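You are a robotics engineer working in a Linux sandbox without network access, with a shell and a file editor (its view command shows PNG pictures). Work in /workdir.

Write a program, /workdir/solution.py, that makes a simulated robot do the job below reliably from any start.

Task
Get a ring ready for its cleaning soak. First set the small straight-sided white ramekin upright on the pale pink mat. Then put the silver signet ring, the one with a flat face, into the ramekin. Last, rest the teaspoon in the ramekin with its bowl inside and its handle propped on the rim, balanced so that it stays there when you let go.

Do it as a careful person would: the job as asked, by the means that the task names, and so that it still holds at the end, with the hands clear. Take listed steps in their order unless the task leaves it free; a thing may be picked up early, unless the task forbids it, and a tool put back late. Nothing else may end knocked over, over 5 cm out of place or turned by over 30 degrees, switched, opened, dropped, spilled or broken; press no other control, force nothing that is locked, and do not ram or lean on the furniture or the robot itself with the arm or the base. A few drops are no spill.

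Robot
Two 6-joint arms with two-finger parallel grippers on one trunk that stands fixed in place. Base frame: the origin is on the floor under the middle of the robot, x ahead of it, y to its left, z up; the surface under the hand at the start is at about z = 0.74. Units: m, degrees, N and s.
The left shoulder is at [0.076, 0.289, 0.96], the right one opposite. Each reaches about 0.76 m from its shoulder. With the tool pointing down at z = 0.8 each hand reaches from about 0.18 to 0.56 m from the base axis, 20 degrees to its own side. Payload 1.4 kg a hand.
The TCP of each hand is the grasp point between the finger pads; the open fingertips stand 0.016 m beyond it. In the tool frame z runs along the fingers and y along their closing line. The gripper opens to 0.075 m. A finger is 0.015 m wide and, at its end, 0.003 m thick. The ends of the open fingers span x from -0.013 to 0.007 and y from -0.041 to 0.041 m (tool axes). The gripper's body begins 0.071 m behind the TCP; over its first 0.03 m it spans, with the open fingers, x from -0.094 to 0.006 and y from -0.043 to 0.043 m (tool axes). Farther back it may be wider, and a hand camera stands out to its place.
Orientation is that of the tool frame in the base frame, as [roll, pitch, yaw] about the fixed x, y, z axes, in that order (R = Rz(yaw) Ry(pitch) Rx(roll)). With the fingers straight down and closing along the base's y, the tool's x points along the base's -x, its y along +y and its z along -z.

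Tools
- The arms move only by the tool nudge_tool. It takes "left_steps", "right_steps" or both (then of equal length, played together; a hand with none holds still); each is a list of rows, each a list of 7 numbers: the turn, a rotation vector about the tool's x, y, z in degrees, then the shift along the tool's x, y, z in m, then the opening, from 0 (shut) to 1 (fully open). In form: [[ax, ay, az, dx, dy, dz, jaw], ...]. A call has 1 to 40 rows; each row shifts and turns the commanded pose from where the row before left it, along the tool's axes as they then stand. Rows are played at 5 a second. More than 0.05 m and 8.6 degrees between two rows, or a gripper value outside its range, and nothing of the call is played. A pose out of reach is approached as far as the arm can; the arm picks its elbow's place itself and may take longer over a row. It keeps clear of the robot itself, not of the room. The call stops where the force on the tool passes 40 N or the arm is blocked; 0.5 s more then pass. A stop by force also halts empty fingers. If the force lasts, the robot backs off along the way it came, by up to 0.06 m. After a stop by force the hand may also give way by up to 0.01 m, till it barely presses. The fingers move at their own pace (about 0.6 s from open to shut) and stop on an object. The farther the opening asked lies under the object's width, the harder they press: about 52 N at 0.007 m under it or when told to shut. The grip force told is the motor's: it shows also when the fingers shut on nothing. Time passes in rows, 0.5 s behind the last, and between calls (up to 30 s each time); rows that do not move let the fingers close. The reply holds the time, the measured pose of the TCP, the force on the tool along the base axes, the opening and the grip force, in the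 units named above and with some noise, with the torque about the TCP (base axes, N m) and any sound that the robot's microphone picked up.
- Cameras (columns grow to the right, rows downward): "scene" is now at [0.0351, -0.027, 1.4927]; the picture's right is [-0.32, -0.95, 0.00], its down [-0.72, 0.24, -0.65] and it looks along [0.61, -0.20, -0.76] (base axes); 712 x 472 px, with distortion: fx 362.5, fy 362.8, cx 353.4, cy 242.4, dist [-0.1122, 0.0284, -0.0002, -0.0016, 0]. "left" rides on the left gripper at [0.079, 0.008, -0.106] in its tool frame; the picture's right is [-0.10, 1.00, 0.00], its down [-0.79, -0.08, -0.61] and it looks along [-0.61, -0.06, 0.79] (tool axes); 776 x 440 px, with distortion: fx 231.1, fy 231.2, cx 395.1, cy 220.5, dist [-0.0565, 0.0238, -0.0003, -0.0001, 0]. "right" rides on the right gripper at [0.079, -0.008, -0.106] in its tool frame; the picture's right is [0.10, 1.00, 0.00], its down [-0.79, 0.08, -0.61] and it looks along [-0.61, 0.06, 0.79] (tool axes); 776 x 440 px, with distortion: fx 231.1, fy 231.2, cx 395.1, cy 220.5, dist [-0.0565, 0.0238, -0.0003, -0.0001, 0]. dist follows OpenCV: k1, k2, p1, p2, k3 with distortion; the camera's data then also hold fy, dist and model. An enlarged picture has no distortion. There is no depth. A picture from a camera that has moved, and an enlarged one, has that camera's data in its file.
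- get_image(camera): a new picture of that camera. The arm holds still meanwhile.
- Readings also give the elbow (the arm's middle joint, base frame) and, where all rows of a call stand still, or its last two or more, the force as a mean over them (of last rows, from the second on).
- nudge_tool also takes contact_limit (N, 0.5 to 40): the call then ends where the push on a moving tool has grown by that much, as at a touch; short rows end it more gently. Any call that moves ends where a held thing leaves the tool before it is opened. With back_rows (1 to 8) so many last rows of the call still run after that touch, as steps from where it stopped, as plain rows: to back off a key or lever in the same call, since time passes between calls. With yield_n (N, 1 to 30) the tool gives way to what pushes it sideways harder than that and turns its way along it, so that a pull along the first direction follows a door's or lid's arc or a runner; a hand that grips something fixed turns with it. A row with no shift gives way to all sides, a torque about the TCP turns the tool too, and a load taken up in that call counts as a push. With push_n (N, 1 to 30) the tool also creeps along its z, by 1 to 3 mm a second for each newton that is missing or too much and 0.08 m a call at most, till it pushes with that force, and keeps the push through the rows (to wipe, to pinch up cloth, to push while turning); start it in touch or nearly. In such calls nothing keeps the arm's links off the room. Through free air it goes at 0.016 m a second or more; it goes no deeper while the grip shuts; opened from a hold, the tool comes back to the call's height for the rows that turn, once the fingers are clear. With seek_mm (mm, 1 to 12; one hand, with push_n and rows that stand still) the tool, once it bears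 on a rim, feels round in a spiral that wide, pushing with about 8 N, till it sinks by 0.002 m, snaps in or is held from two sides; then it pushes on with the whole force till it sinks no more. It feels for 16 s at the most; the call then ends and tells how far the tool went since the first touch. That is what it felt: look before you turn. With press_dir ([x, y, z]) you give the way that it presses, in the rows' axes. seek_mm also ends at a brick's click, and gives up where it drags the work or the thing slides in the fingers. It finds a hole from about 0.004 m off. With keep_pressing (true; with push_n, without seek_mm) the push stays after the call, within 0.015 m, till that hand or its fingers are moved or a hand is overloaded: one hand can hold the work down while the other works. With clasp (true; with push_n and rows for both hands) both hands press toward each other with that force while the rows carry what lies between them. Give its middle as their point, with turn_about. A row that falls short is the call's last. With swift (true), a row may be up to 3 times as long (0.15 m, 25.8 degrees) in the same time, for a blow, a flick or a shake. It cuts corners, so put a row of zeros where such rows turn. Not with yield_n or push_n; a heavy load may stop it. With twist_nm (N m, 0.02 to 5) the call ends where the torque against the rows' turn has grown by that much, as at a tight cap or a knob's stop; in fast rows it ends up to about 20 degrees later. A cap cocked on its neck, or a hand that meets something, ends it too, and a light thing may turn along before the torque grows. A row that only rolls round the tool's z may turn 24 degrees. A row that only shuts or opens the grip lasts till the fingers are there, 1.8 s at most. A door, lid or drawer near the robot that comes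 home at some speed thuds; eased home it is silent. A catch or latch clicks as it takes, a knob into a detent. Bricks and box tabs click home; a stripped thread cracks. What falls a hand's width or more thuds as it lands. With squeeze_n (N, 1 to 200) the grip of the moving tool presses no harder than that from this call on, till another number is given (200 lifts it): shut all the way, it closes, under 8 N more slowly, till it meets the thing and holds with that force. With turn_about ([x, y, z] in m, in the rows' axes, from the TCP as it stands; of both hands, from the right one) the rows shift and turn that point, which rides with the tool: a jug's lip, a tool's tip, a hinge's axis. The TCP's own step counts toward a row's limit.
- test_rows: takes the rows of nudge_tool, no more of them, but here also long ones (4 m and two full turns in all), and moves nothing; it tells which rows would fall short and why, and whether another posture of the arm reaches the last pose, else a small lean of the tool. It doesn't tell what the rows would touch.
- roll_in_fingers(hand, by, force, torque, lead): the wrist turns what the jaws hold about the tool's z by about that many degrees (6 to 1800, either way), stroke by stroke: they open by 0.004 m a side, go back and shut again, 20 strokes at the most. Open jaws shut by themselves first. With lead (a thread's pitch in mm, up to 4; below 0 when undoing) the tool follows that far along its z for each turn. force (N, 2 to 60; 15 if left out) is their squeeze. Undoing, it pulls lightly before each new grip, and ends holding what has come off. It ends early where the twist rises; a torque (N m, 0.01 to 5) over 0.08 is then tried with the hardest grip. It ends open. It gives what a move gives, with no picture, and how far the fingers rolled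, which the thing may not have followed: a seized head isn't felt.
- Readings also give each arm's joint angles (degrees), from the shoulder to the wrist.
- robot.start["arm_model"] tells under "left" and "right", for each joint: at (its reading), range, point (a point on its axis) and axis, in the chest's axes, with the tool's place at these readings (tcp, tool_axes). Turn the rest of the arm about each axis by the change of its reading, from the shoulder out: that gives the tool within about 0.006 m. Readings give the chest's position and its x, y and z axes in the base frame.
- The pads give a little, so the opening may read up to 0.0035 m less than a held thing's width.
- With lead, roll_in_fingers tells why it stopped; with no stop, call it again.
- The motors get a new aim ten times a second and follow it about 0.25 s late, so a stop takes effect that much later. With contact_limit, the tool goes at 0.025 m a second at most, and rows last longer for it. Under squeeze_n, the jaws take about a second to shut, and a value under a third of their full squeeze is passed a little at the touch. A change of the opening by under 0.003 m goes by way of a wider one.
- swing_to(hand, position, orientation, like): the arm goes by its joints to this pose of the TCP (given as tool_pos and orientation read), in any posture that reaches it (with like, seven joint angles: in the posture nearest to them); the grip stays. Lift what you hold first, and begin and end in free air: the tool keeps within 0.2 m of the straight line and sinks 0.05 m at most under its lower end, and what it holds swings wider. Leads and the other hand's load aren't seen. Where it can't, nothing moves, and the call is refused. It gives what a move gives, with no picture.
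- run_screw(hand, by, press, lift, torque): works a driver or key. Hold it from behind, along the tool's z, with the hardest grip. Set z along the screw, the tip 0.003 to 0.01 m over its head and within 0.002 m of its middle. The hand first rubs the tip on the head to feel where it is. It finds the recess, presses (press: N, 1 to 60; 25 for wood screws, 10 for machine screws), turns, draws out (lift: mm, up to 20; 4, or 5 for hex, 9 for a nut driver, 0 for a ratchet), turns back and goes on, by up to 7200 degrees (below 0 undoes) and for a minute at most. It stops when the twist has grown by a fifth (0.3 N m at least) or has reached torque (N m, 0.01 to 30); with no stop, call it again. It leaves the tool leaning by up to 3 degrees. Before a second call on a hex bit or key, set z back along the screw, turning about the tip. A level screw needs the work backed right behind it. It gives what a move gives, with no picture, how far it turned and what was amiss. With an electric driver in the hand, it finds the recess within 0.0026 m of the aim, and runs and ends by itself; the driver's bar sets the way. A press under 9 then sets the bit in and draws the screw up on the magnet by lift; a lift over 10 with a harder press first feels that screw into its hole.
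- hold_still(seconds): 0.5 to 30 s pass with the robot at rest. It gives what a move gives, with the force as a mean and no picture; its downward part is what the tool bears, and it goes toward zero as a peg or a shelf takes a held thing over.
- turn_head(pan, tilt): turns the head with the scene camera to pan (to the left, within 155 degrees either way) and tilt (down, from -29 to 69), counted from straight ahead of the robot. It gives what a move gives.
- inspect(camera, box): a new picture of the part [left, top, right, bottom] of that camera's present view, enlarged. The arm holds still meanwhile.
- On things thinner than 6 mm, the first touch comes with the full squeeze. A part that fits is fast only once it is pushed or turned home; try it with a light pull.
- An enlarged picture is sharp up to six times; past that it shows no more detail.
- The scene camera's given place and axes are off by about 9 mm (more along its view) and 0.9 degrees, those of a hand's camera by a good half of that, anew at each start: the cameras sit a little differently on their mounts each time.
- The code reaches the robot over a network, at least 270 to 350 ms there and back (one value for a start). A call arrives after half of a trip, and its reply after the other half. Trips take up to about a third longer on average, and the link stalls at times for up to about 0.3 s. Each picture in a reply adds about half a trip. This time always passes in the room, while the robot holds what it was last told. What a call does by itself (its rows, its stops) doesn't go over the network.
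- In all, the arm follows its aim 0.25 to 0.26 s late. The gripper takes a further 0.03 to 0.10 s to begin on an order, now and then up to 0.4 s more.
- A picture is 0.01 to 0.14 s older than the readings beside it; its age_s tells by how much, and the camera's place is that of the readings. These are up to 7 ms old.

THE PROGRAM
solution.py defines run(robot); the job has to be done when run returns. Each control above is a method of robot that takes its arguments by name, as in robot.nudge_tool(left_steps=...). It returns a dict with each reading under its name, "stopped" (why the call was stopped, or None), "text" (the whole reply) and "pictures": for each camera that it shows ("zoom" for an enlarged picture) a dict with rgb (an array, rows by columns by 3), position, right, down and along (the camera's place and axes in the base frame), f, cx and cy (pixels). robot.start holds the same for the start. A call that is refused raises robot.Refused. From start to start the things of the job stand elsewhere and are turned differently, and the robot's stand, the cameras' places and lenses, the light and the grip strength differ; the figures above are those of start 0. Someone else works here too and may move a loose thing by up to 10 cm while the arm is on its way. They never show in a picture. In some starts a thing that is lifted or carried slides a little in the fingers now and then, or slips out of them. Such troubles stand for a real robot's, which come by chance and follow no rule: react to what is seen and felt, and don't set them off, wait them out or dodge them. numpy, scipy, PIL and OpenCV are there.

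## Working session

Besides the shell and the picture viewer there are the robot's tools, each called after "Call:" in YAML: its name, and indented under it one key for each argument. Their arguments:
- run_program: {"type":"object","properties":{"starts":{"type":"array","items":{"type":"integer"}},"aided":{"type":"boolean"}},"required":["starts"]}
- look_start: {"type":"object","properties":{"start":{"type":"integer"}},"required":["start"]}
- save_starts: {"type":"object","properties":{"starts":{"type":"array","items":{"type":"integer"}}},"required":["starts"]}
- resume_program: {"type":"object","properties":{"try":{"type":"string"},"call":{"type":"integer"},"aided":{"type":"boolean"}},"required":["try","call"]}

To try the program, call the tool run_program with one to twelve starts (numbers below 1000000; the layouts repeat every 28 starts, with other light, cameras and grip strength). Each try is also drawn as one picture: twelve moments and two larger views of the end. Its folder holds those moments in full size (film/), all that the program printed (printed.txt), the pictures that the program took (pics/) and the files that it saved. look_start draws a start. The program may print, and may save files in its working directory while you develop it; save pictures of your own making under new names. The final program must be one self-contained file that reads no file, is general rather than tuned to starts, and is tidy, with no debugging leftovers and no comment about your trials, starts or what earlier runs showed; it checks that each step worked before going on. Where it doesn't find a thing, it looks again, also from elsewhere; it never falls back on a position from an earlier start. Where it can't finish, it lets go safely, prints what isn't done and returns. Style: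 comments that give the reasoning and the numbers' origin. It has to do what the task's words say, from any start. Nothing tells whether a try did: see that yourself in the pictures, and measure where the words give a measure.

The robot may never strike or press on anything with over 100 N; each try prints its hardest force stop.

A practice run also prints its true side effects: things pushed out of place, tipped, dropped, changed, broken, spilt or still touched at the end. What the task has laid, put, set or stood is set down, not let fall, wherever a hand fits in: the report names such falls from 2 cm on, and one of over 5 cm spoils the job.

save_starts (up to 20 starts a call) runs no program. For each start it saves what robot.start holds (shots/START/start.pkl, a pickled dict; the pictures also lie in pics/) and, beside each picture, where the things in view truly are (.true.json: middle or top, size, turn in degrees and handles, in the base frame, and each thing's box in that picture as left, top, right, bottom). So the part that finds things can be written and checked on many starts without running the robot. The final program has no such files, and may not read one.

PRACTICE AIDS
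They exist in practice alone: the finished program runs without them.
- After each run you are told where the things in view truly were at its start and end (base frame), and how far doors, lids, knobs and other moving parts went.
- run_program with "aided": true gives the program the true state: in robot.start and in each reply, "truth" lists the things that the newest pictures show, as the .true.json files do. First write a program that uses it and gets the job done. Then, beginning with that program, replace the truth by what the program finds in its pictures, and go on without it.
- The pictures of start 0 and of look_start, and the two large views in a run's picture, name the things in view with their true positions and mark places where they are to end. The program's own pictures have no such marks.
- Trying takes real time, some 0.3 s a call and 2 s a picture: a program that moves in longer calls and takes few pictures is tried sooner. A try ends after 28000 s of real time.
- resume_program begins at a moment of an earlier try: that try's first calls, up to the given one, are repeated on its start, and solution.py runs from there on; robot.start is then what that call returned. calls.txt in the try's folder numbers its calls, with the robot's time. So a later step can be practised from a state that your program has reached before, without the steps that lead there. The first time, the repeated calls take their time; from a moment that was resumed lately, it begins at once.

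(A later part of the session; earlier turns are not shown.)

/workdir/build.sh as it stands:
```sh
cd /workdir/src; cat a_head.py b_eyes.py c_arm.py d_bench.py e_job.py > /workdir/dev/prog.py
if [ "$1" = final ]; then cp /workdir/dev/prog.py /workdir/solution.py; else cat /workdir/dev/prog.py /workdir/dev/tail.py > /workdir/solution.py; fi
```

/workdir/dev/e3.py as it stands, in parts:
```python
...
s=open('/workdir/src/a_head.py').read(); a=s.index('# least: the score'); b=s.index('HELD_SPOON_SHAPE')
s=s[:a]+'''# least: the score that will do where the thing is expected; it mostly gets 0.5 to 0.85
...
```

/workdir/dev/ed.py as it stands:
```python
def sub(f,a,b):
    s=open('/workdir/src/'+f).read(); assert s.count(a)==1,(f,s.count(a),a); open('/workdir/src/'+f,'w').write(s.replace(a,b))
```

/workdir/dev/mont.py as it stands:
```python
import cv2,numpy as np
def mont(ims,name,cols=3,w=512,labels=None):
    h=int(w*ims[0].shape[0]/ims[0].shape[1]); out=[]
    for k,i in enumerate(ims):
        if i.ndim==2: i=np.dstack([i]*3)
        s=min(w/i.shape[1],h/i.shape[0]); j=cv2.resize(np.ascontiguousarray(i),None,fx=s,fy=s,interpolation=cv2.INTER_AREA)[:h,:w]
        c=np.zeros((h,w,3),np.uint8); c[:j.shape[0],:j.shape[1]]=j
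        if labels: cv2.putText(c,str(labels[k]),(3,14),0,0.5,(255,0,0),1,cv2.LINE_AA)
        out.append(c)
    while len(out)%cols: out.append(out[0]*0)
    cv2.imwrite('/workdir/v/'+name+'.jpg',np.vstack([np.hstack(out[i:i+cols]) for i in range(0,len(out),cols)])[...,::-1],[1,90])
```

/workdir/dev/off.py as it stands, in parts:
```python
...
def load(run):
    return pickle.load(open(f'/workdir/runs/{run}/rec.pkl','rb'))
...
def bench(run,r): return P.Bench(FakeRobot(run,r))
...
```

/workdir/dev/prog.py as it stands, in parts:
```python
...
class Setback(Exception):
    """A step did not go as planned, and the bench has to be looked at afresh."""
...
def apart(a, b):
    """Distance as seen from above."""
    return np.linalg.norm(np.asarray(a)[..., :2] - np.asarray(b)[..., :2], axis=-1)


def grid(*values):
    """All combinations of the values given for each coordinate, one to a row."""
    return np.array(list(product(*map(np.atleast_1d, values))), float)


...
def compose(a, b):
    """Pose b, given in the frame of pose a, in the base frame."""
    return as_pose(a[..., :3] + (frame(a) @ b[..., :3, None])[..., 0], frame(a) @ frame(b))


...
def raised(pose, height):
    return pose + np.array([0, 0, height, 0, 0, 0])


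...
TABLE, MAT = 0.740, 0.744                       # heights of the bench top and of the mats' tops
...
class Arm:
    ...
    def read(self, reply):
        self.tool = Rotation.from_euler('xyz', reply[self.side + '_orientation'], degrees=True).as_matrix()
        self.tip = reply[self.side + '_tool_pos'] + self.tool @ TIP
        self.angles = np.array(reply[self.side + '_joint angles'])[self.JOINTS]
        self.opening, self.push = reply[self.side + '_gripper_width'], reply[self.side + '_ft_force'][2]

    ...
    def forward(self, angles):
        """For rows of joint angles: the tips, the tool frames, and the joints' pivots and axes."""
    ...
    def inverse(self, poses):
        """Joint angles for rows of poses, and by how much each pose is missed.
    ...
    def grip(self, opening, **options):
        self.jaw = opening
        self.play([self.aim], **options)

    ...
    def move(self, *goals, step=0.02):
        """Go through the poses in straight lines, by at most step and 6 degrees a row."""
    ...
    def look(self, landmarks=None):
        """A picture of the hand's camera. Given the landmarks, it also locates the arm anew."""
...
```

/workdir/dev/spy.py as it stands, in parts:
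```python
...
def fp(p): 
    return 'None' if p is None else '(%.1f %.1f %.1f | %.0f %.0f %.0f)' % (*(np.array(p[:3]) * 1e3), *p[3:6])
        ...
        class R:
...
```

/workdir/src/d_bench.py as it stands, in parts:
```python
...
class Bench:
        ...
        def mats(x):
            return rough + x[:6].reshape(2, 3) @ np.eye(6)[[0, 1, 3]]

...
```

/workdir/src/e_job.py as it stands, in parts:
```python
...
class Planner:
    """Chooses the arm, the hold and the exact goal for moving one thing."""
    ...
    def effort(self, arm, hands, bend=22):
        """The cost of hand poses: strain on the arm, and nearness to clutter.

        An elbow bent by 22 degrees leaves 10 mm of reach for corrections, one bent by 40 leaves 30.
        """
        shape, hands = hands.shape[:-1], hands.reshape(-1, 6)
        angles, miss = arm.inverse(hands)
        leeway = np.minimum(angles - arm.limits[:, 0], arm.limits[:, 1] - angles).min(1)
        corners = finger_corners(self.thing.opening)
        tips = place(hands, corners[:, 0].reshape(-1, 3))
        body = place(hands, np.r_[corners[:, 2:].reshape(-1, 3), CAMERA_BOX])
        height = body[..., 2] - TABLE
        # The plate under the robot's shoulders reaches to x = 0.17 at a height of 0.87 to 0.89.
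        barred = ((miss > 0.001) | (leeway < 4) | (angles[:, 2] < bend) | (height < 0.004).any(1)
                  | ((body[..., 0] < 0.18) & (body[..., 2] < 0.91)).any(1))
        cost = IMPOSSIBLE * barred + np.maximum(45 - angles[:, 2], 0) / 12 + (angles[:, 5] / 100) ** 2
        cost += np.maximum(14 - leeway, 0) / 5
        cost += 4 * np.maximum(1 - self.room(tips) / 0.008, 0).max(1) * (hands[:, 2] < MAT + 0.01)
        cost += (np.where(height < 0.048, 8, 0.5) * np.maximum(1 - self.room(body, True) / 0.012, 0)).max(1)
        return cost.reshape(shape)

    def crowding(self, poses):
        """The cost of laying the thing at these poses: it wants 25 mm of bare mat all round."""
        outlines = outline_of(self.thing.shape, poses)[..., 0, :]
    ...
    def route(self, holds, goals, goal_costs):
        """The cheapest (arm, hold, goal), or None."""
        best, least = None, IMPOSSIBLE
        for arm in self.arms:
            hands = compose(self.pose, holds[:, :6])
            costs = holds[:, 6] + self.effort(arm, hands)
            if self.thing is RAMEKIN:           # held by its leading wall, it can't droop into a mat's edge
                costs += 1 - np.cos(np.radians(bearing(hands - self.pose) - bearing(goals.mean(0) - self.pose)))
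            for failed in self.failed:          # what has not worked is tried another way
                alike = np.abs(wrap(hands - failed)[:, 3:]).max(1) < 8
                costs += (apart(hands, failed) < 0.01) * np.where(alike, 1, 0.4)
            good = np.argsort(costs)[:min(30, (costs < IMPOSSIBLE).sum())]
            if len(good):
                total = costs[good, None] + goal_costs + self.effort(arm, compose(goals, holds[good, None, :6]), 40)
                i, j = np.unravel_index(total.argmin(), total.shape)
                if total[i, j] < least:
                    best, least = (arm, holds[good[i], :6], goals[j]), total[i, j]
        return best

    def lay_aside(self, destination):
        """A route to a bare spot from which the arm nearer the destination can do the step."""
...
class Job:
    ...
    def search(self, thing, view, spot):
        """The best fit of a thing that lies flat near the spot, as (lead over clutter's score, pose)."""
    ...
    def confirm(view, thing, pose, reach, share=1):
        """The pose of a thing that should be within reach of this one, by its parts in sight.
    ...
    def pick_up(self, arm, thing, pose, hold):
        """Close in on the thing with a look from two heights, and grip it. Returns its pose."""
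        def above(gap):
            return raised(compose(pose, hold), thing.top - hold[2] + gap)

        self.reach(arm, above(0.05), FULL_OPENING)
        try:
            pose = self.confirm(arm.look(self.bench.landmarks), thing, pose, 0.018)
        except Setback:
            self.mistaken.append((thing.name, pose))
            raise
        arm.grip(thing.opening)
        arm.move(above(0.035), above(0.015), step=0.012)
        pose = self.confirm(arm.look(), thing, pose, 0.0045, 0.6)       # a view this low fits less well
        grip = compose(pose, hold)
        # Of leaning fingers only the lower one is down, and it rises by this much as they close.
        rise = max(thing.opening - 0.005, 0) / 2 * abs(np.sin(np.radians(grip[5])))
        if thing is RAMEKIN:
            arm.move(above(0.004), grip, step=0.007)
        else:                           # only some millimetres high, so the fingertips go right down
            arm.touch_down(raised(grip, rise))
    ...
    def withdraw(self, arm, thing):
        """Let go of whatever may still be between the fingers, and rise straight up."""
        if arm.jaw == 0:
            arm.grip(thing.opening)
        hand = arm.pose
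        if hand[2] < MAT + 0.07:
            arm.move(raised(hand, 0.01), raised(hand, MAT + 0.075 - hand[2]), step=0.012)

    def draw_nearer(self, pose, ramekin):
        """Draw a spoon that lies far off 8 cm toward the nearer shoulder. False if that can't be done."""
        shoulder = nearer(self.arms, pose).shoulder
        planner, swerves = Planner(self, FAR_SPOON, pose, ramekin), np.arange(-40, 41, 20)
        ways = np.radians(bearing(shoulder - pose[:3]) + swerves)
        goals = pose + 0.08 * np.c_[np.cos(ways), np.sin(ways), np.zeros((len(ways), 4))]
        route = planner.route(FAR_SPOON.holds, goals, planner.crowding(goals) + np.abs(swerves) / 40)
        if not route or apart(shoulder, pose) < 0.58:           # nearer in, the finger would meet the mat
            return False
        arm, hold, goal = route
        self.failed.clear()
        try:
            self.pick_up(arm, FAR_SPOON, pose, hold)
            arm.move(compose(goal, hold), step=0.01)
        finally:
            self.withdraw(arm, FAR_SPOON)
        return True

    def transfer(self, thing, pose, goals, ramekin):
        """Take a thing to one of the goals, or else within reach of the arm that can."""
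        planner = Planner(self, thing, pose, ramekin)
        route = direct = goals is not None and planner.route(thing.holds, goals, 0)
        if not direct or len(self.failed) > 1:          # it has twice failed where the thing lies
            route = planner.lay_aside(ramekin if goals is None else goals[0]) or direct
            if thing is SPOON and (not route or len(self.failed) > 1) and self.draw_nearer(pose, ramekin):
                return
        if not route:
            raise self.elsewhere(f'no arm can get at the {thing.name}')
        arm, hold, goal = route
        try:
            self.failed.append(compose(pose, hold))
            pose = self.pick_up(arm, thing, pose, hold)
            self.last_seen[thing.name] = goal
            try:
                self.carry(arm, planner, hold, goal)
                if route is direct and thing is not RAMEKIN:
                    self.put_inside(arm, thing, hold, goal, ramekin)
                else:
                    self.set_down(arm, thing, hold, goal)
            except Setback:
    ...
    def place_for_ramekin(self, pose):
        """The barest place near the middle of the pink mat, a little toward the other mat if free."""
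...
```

View /workdir/runs/024_start25/film.png

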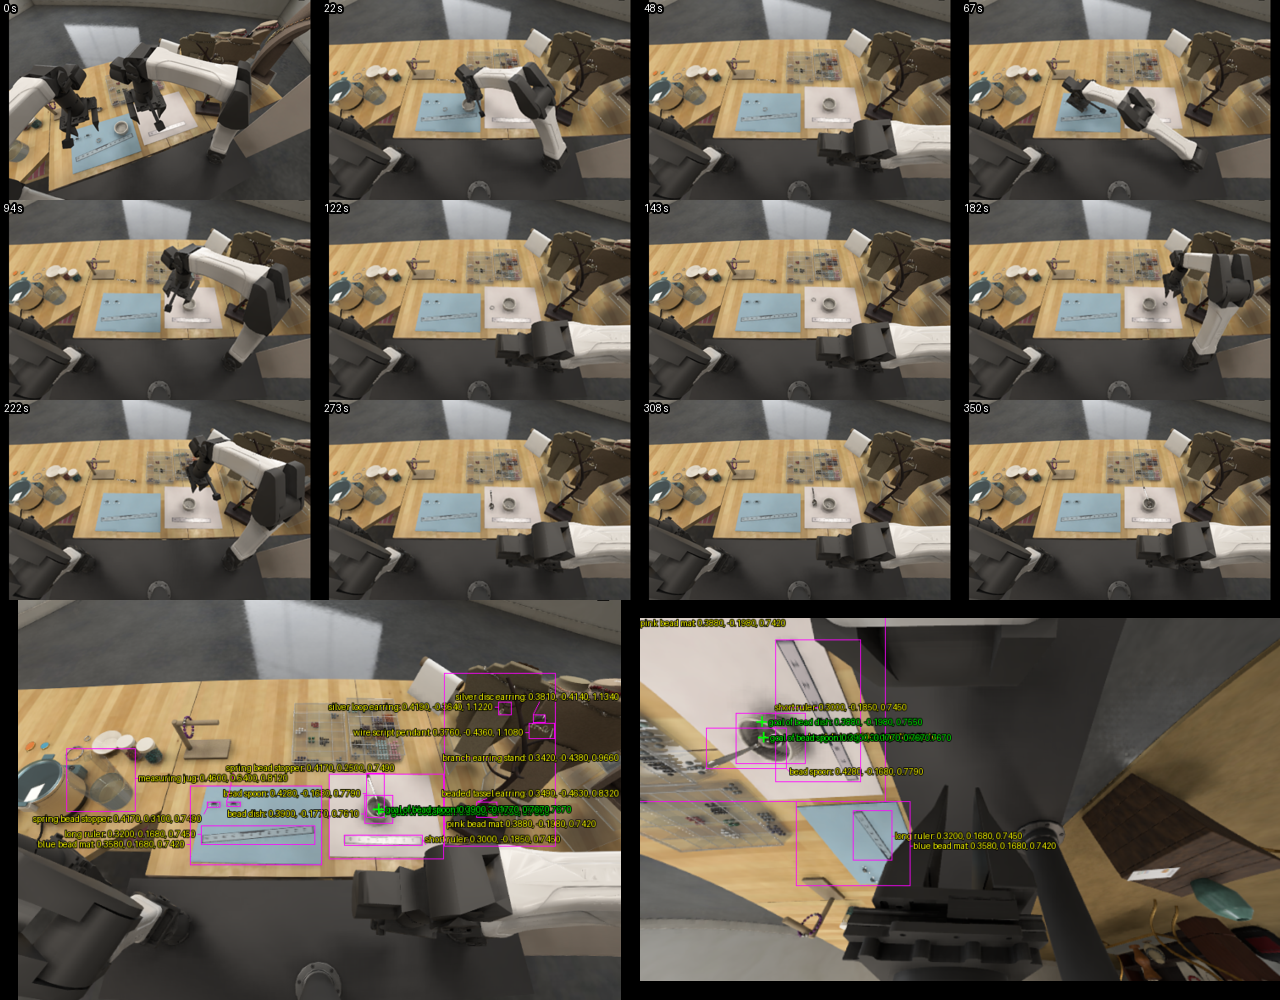

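```bash
cd /workdir; cat > dev/slips.py <<'EOF'
import sys,re,glob
for run in sys.argv[1:]:
    L=open(run+'/out.txt').read().split('\n'); out=[]; cur=None
    for l in L:
        m=re.search(r"ROUTE (\w+) \('(\w+)', 'hold', '\((\S+) \S+ \S+ \| (\S+) (\S+) (\S+)\)'",l)
        if m: cur=dict(th=m[1],s=m[2][0],x=m[3],t=m[5],l=m[6])
        m=re.search(r"grip 0 -> (\S+)",l)
        if m and cur: out.append('%s%s/t%s,l%s w%.1f'%(cur['th'][:2],'' if cur['th']!='spoon' else cur['x'][:2],cur['t'],cur['l'],float(m[1])*1e3))
        if 'SETBACK' in l and 'held thing' in l: out[-1]+=' **SLIP**'
        if 'SETBACK' in l and 'not in the fingers' in l: out[-1]+=' **EMPTY**'
    print(run[5:], ' | '.join(out))
EOF
python3 dev/slips.py runs/018_* runs/021_* runs/023_* runs/024_*
```

```text
018_start24 ra/t20,l0 w6.9 | ri/t25,l0 w24.3 | sp50/t15,l0 w5.2 | sp64/t0,l0 w6.2
018_start3 ra/t20,l0 w6.6 | ri/t20,l0 w25.0
018_start5 ra/t20,l0 w6.2 | ri/t20,l0 w24.0 | sp50/t15,l30 w4.8 | sp64/t5,l0 w6.0
018_start6 ra/t20,l0 w6.7 | ri/t-30,l0 w24.6 | ri/t25,l0 w25.3 | sp64/t0,l0 w6.1
021_start17 ra/t20,l0 w6.4 | ri/t5,l0 w26.9 | sp50/t40,l-6 w4.9 **SLIP** | sp50/t35,l0 w5.3 | sp64/t0,l0 w6.1 | sp64/t0,l0 w6.3 | sp0./t20,l0 w5.9 **SLIP** | sp0./t20,l0 w6.1
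021_start2 ra/t20,l0 w6.3 | ri/t20,l0 w24.7 | sp50/t10,l24 w2.0 **EMPTY** | sp50/t15,l-24 w1.8 **EMPTY** | sp0./t30,l0 w4.8 | sp64/t0,l0 w6.1
021_start20 ra/t20,l0 w6.5 | ra/t20,l0 w6.3 | ri/t20,l0 w26.5
021_start23 ra/t20,l0 w6.8 | ri/t5,l0 w26.2 | sp50/t15,l0 w5.1 | sp64/t0,l0 w6.1
021_start3 ra/t20,l0 w7.0 | ri/t20,l0 w0.0 **EMPTY** | ri/t20,l0 w24.1 **SLIP** | ri/t20,l0 w26.9 | sp50/t25,l0 w4.4 **SLIP** | sp82/t10,l0 w6.6 | sp64/t0,l0 w6.3
021_start8 ra/t20,l0 w6.6 | ri/t20,l0 w26.2 | sp50/t10,l-6 w5.3 | sp64/t0,l0 w5.9
023_start1 ra/t20,l0 w6.8 | ri/t5,l0 w24.7 | ri/t20,l0 w24.8 | sp50/t10,l0 w5.3 | sp64/t0,l0 w6.1 **SLIP**
023_start10 ra/t20,l0 w6.2 | ri/t20,l0 w24.1 | sp50/t25,l0 w4.9 | sp64/t0,l0 w6.3
023_start11 ra/t20,l0 w6.8 | ri/t20,l0 w24.5 | sp50/t30,l0 w4.7 | sp64/t0,l0 w6.4
023_start12 ra/t20,l0 w6.5 | ri/t20,l0 w23.6 | sp50/t10,l-18 w4.8 | sp64/t0,l0 w6.2
023_start13 ra/t20,l0 w6.7 | ri/t20,l0 w26.2 | sp50/t25,l0 w5.4 | sp64/t0,l0 w6.0
023_start20 ra/t20,l0 w6.7 | ri/t20,l0 w26.9 | sp50/t25,l0 w4.8 | sp64/t0,l0 w6.2
023_start4 ra/t20,l0 w6.5 | ri/t5,l0 w24.4 | sp50/t10,l12 w5.0 | sp64/t0,l0 w6.3
023_start7 ra/t20,l0 w6.9 | ri/t20,l0 w27.0 | sp50/t35,l0 w5.6 | sp64/t0,l0 w6.6
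024_start1 ra/t20,l0 w6.9 | ri/t5,l0 w26.1 | ri/t5,l0 w25.3 | sp50/t10,l0 w5.0 | sp64/t0,l0 w6.7
024_start14 ra/t28,l0 w6.7 | ri/t20,l0 w26.5 | sp64/t15,l0 w5.7
024_start16 ra/t20,l0 w6.4 | ri/t20,l0 w24.1 | sp66/t30,l-6 w5.7 | sp64/t0,l0 w6.2
024_start18 ra/t20,l0 w6.8 | ri/t20,l0 w27.0 | sp50/t30,l0 w4.6 | sp64/t5,l0 w6.4 **SLIP** | sp64/t0,l0 w6.0
024_start19 ra/t20,l0 w6.6 | ri/t20,l0 w24.6 | sp50/t10,l-6 w5.2 **SLIP** | sp50/t10,l-6 w5.4 **SLIP** | sp0./t20,l0 w5.8 | sp64/t0,l0 w6.3 **SLIP** | sp64/t0,l0 w6.1
024_start22 ra/t20,l0 w6.5 | ri/t20,l0 w26.8 | sp50/t15,l0 w5.4 | sp64/t0,l0 w5.8
024_start25 ra/t20,l0 w6.7 | ri/t25,l0 w24.8 **SLIP** | ri/t20,l0 w24.3 **SLIP** | ri/t5,l0 w26.9 | ri/t20,l0 w26.4 | sp50/t10,l-6 w5.4 | sp64/t0,l0 w6.6 **SLIP** | sp64/t0,l0 w6.4
024_start27 ra/t20,l0 w6.9 | ri/t20,l0 w24.5 | sp50/t15,l0 w5.2 | sp64/t0,l0 w6.1
```

```bash
cd /workdir/dev; python3 - <<'EOF'
from ed import sub
sub('e_job.py', """        \"\"\"The cost of hand poses: strain on the arm, and nearness to clutter.

        An elbow bent by 22 degrees leaves 10 mm of reach for corrections, one bent by 40 leaves 30.
        \"\"\"
        shape, hands = hands.shape[:-1], hands.reshape(-1, 6)
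        angles, miss = arm.inverse(hands)
""", """        \"\"\"The cost of hand poses: strain on the arm, and nearness to clutter.

        The strain is greatest some 5 cm above them, on the way in and out. An elbow bent
        by 22 degrees leaves 10 mm of reach for corrections, one bent by 40 leaves 30.
        \"\"\"
        shape, hands = hands.shape[:-1], hands.reshape(-1, 6)
        angles, miss = arm.inverse(raised(hands, 0.05))
""")
sub('e_job.py', """        cost += np.maximum(14 - leeway, 0) / 5
""", """        cost += np.maximum(14 - leeway, 0) / 5
        # Tall stands line the pink mat's outer end, and their branches hang over it at the wrist's
        # height to within 0.14 of its middle. The wrist is 0.12 wide.
        blue, pink = self.bench.mats[:, :3]
        outward = (arm.forward(angles)[2][:, 4] - pink) @ (pink - blue) / apart(pink, blue)
        cost += np.maximum(outward - 0.02, 0) / 0.01
""")
sub('e_job.py', """        try:
            pose = self.confirm(arm.look(self.bench.landmarks), thing, pose, 0.018)
        except Setback:
            self.mistaken.append((thing.name, pose))
            raise
""", """        expected = pose
        try:
            pose = self.confirm(arm.look(self.bench.landmarks), thing, expected, 0.018)
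        except Setback:
            self.mistaken.append((thing.name, expected))
            raise
        if arm.inverse(above(0.035)[None])[0][0, 2] < 15:       # a straighter elbow loses control
            arm.errors[6:8] += (expected - pose)[:2]            # so that the next plan allows for it
            raise Setback(f'the {thing.name} is just out of reach')
""")
sub('e_job.py', """        \"\"\"Let go of whatever may still be between the fingers, and rise straight up.\"\"\"
        if arm.jaw == 0:
            arm.grip(thing.opening)
        hand = arm.pose
        if hand[2] < MAT + 0.07:
            arm.move(raised(hand, 0.01), raised(hand, MAT + 0.075 - hand[2]), step=0.012)
""", """        \"\"\"Let go of whatever may still be between the fingers, and rise straight up.\"\"\"
        if arm.jaw == 0:
            arm.grip(thing.opening)
        hand = arm.pose
        if hand[2] < MAT + 0.06:
            top = raised(hand, MAT + 0.075 - hand[2])
            if arm.angles[2] < 30:      # a stretched arm has to come in a little as it rises
                top[:2] += 0.03 * (arm.shoulder - hand[:3])[:2]
            arm.move(raised(hand, 0.01), top, step=0.012)
""")
# failures count only where the thing still lies
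sub('e_job.py', """            for failed in self.failed:          # what has not worked is tried another way
""", """            for _, failed in self.failed:       # what has not worked is tried another way
""")
sub('e_job.py', """        planner = Planner(self, thing, pose, ramekin)
        route = direct =""", """        self.failed = [(spot, hand) for spot, hand in self.failed if apart(spot, pose) < 0.025]
        planner = Planner(self, thing, pose, ramekin)
        route = direct =""")
sub('e_job.py', """            self.failed.append(compose(pose, hold))
""", """            self.failed.append((pose, compose(pose, hold)))     # unless the thing gets away from here
""")
sub('e_job.py', """                raise
            self.failed.clear()
""", """                raise
""")
EOF
cd ..; bash build.sh; cat dev/plan_test.py
```

```text
import sys,time; sys.path.insert(0,'/workdir/dev'); sys.path.insert(0,'/workdir')
from off import *
from spy import fp
class Rb: start=pickle.load(open('/workdir/shots/9/start.pkl','rb'))
job=P.Job(Rb)
run='014_start9'; R=load(run)
def mk(dx,dy,n=20):
    r=dict(R[n]); r['pic']=dict(r['pic']); r['pic']['position']=np.array(r['pic']['position'])+[dx,dy,0]
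    return bench(run,r)
all_ways=P.grid(0,0,0,range(0,360,15),0,0)
def wipe(b,ram):
    # take the old spoon out of the maps
    sp=np.array([.3801,-.133,.744,340,0,0])+ram-[.39,-.231,.744,0,0,0]
    own=np.zeros_like(b.low); own[b.index(P.outline_of(P.SPOON_SHAPE,sp))]=True
    m=P.distance_transform_edt(~own)*b.PIXEL<0.012; b.low&=~m; b.high&=~m
def plan(thing,pose,ram):
    pl=P.Planner(job,thing,pose,ram)
    goals={'spoon':P.compose(ram+all_ways,P.PROPPED),'ring':P.raised(ram,P.FLOOR)+all_ways}[thing.name]
    d=pl.route(thing.holds,goals,0); return ('D',d) if d else ('A',pl.lay_aside(goals[0]))
```

```bash
cd /workdir; cat dev/off.py | head -40; cat > dev/replan.py <<'EOF'
# replans every logged TRANSFER of the given runs with the present code
import sys,re; sys.path.insert(0,'/workdir/dev'); sys.path.insert(0,'/workdir')
from off import *
from spy import fp
class Rb: start=pickle.load(open('/workdir/shots/9/start.pkl','rb'))
job=P.Job(Rb); all_ways=P.grid(0,0,0,range(0,360,15),0,0)
def pp(s):
    v=[float(x) for x in s.replace('|',' ').split()]; return np.r_[np.array(v[:3])/1e3,v[3:]]
for run in sys.argv[2:]:
    run=run.split('/')[-1]; R=load(run); L=open('/workdir/runs/'+run+'/out.txt').read().split('\n'); ram=None; seen=set()
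    for k,l in enumerate(L):
        m=re.search(r'pic (\d+) scene $',l)
        if m: n=int(m[1]); ram=None
        m=re.search(r'fit ramekin \S+ \((.*)\)',l)
        if m and ram is None: ram=pp(m[1])
        m=re.search(r'TRANSFER (\w+) \((.*)\)',l)
        if m and m[1] in sys.argv[1] and m[1] not in seen:
            seen.add(m[1]); job.bench=bench(run,R[n]); th=getattr(P,m[1].upper()); pose=pp(m[2]); pl=P.Planner(job,th,pose,ram)
            goals={'spoon':lambda:P.compose(ram+all_ways,P.PROPPED),'ring':lambda:P.raised(ram,P.FLOOR)+all_ways,'ramekin':lambda:job.place_for_ramekin(ram)+all_ways}[th.name]()
            r=pl.route(th.holds,goals,0); kind='D' if r else 'A'; r=r or pl.lay_aside(goals[0])
            old=[x for x in L[k+1:k+3] if 'ROUTE' in x and 'None' not in x]
            o=re.sub(r"['(),]|hold|goal|\.\d",'',old[0].split(m[1])[1]) if old else ''
            new='None' if not r else re.sub(r"['(),]|\.\d",'','%s %s %s'%(r[0].side,fp(r[1]),fp(r[2])))
            print(run[4:].ljust(8),m[1][:4],kind,new.ljust(48),'' if new.split()==o.split() else ' was'+o)
EOF
python3 dev/replan.py spoon runs/021_* runs/023_* runs/024_* runs/018_start5 runs/018_start6 runs/018_start24 runs/017_start0 2>&1 | tail -32; python3 dev/replan.py "ramekin ring" runs/024_* runs/018_start6 | tail -20
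```

```text
import sys, pickle, numpy as np, cv2
sys.path.insert(0,'/workdir/dev')
import prog as P
from mont import mont
np.set_printoptions(precision=4, suppress=True, linewidth=200)
def load(run):
    return pickle.load(open(f'/workdir/runs/{run}/rec.pkl','rb'))
def view(run, r):
    p=dict(r['pic']); p['rgb']=cv2.imread(f'/workdir/runs/{run}/im/%03d.jpg'%r['n'])[...,::-1]
    v=P.View(p)
    c=r.get('cam')
    if c is not None:
        v.position,v.axes=c[0],c[1]
        if len(c)>3:
            for finger in v.project(P.finger_corners(c[3]), c[5], c[6]):
                for piece in np.concatenate([finger[:-1], finger[1:]], 1):
                    cv2.fillConvexPoly(v.clear, cv2.convexHull(np.rint(piece).astype(np.int32)), 0)
    return v
def crop(v, centre, half, pts=(), size=500):
    c=v.project(np.array(centre[:3])); s=size/(2*half)
    M=np.array([[s,0,size/2-s*c[0]],[0,s,size/2-s*c[1]]])
    im=cv2.warpAffine(v.rgb,M,(size,size),flags=cv2.INTER_CUBIC).clip(0,255).astype(np.uint8).copy()
    for k,q in enumerate(pts):
        for u in v.project(q.reshape(-1,3)):
            u=M@np.r_[u,1]
            if np.isfinite(u).all() and abs(u).max()<5000: cv2.circle(im,(int(u[0]*8),int(u[1]*8)),8,[(255,0,0),(0,255,0),(0,80,255),(255,255,0)][k%4],-1,cv2.LINE_AA,3)
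    return im
class FakeRobot:
    def __init__(s,run,r):
        s.p=dict(r['pic']); s.p['rgb']=cv2.imread(f'/workdir/runs/{run}/im/%03d.jpg'%r['n'])[...,::-1]
    def get_image(s,camera): return {'pictures':{'scene':s.p}}
def bench(run,r): return P.Bench(FakeRobot(run,r))
def topview(b,pts=()):
    im=b.view.resample(b.view.rgb,b.points,0); im[b.high]=im[b.high]*0.6+[100,0,0]; im[b.low]=im[b.low]*0.6+[0,0,100]
    im=im.astype(np.uint8)
    for k,q in enumerate(pts): im[b.index(q.reshape(-1,3))]=[(0,255,0),(255,255,0),(255,0,255)][k%3]
    return im[230:620,80:650][::-1,::-1]
start17  spoo A left 50 0 4 | 0 40 -6 400 -1 744 | 300 0 0       
start2   spoo A left 50 0 3 | 0 10 -24 369 -119 744 | 0 0 0       was left  50 0 3 | 180 10 24  389 0 744 | 100 0 0
start20  spoo A right 50 0 1 | 180 10 0 462 -353 744 | 100 0 0    was right  50 0 1 | 180 10 0  467 -353 744 | 100 0 0
start23  spoo A left 50 0 1 | 180 10 6 450 -48 744 | 100 0 0      was left  50 0 1 | 180 15 0  450 -28 744 | 100 0 0
start3   spoo A left 50 0 3 | 180 30 0 444 -9 744 | 120 0 0       was left  50 0 2 | 180 25 0  424 -9 744 | 100 0 0
start8   spoo A left 50 0 1 | 0 10 -6 381 -78 744 | 0 0 0        
start1   spoo A left 50 0 1 | 180 10 0 261 36 744 | 100 0 0      
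start10  spoo A left 50 0 2 | 180 25 0 280 46 744 | 100 0 0      
start11  spoo A left 50 0 3 | 180 35 0 402 -16 744 | 100 0 0      was left  50 0 3 | 180 30 0  402 -16 744 | 100 0 0
start12  spoo A left 50 0 3 | 0 20 -12 378 -123 744 | 0 0 0       was left  50 0 2 | 0 10 -18  378 -123 744 | 0 0 0
start13  spoo A left 50 0 3 | 0 30 0 427 -71 744 | 340 0 0        was left  50 0 2 | 0 25 0  427 -71 744 | 0 0 0
start20  spoo A left 50 0 3 | 0 30 0 392 -83 744 | 0 0 0          was left  50 0 2 | 0 25 0  392 -83 744 | 0 0 0
start4   spoo A left 50 0 2 | 180 15 12 395 -14 744 | 100 0 0     was left  50 0 2 | 180 10 12  395 -14 744 | 100 0 0
start7   spoo A left 50 0 3 | 180 35 6 384 -17 744 | 100 0 0      was left  50 0 3 | 180 35 0  384 -17 744 | 100 0 0
start1   spoo A left 50 0 1 | 180 10 0 263 38 744 | 100 0 0      
start14  spoo A left 50 0 2 | 0 20 0 385 -64 744 | 0 0 0          was left  64 0 1 | 0 15 0  388 -160 756 | -60 19 0
start16  spoo A left 50 0 3 | 0 35 0 333 -111 744 | 340 0 0       was left  50 0 3 | 0 20 -12  313 -111 744 | 0 0 0
start18  spoo A left 50 0 3 | 180 30 0 291 48 744 | 100 0 0       was left  50 0 3 | 180 30 0  431 48 744 | 120 0 0
start19  spoo A left 50 0 1 | 0 10 -6 316 -116 744 | 0 0 0       
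start22  spoo A left 50 0 1 | 0 10 0 340 80 744 | 300 0 0        
start25  spoo A left 50 0 1 | 0 10 -6 377 -76 744 | 0 0 0         was left  50 0 1 | 0 10 -6  397 -76 744 | 0 0 0
start27  spoo A left 50 0 2 | 0 20 0 377 -77 744 | 0 0 0          was left  50 0 1 | 0 15 0  377 -77 744 | 0 0 0
start5   spoo A left 50 0 3 | 180 15 30 438 -47 744 | 100 0 0     was left  50 0 3 | 180 15 30  438 -27 744 | 100 0 0
start6   spoo D left 64 0 -0 | 0 0 0 386 91 756 | 45 19 0         was left  64 0 -0 | 0 0 0  385 97 756 | -30 19 0
start24  spoo A left 50 0 1 | 0 15 0 382 -67 744 | 0 0 0         
start1   rame D right 8 -31 14 | 15 20 0 368 -181 744 | 0 0 0    
start1   ring A left 0 -0 0 | -15 5 0 408 38 744 | 20 0 0         was left  0 -0 0 | -15 5 0  388 38 744 | 0 0 0
start14  rame D left -8 -31 14 | -15 28 0 395 -167 744 | 315 0 0 
start14  ring D right 2 2 2 | 45 20 0 391 -165 752 | 330 0 0     
start16  rame D right 16 -28 14 | 30 20 0 356 -211 744 | 345 0 0 
start16  ring D right 1 2 2 | 60 20 0 357 -211 752 | 315 0 0     
start18  rame D right 16 -28 14 | 30 20 0 399 -169 744 | 0 0 0    was right  16 -28 14 | 30 20 0  400 -168 744 | 0 0 0
start18  ring D right 2 2 2 | 45 20 0 395 -172 752 | 330 0 0      was right  2 2 2 | 45 20 0  395 -172 752 | 345 0 0
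start19  rame D right 8 -31 14 | 15 20 0 325 -215 744 | 15 0 0    was right  8 -31 14 | 15 20 0  326 -215 744 | 15 0 0
start19  ring D right 2 3 2 | 60 25 0 321 -216 752 | 345 0 0      was right  2 2 2 | 45 25 0  321 -216 752 | 0 0 0
start22  rame D right 8 -31 14 | 15 20 0 362 -217 744 | 0 0 0     was right  8 -31 14 | 15 20 0  363 -218 744 | 0 0 0
start22  ring D right 1 2 2 | 60 20 0 364 -219 752 | 315 0 0     
start25  rame D right 8 -31 14 | 15 20 0 402 -175 744 | 15 0 0   
start25  ring D right 2 3 2 | 60 25 0 401 -175 752 | 315 0 0     
start27  rame D right 23 -23 14 | 45 20 0 397 -175 744 | 345 0 0  was right  23 -23 14 | 45 20 0  398 -175 744 | 345 0 0
start27  ring D right 2 1 2 | 30 20 0 402 -177 752 | 345 0 0     
start6   rame D right 31 -8 14 | 75 20 0 390 94 744 | 330 0 0     was right  33 -0 14 | 90 20 0  391 94 744 | 315 0 0
start6   ring A left -1 -4 2 | 75 -30 0 250 255 744 | 280 0 0    
```

```bash
cd /workdir; python3 - <<'EOF'
import json,glob,collections
c=collections.Counter()
for f in glob.glob('shots/*/pics/*.true.json'):
    d=json.load(open(f)); d=d if isinstance(d,list) else d.get('things',d)
    for t in d:
        if isinstance(t,dict) and any(w in t['name'] for w in ('ring','spoon','dish','bowl','mat','cup')): c[t['name']]+=1
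print(c)
EOF
```

```text
Counter({'spring bead stopper': 162, 'bead dish': 84, 'pink bead mat': 84, 'silver signet ring': 84, 'bead spoon': 84, 'blue bead mat': 84, 'silver disc earring': 75, 'beaded tassel earring': 63, 'silver loop earring': 60, 'branch earring stand': 48, 'measuring jug': 6})
```

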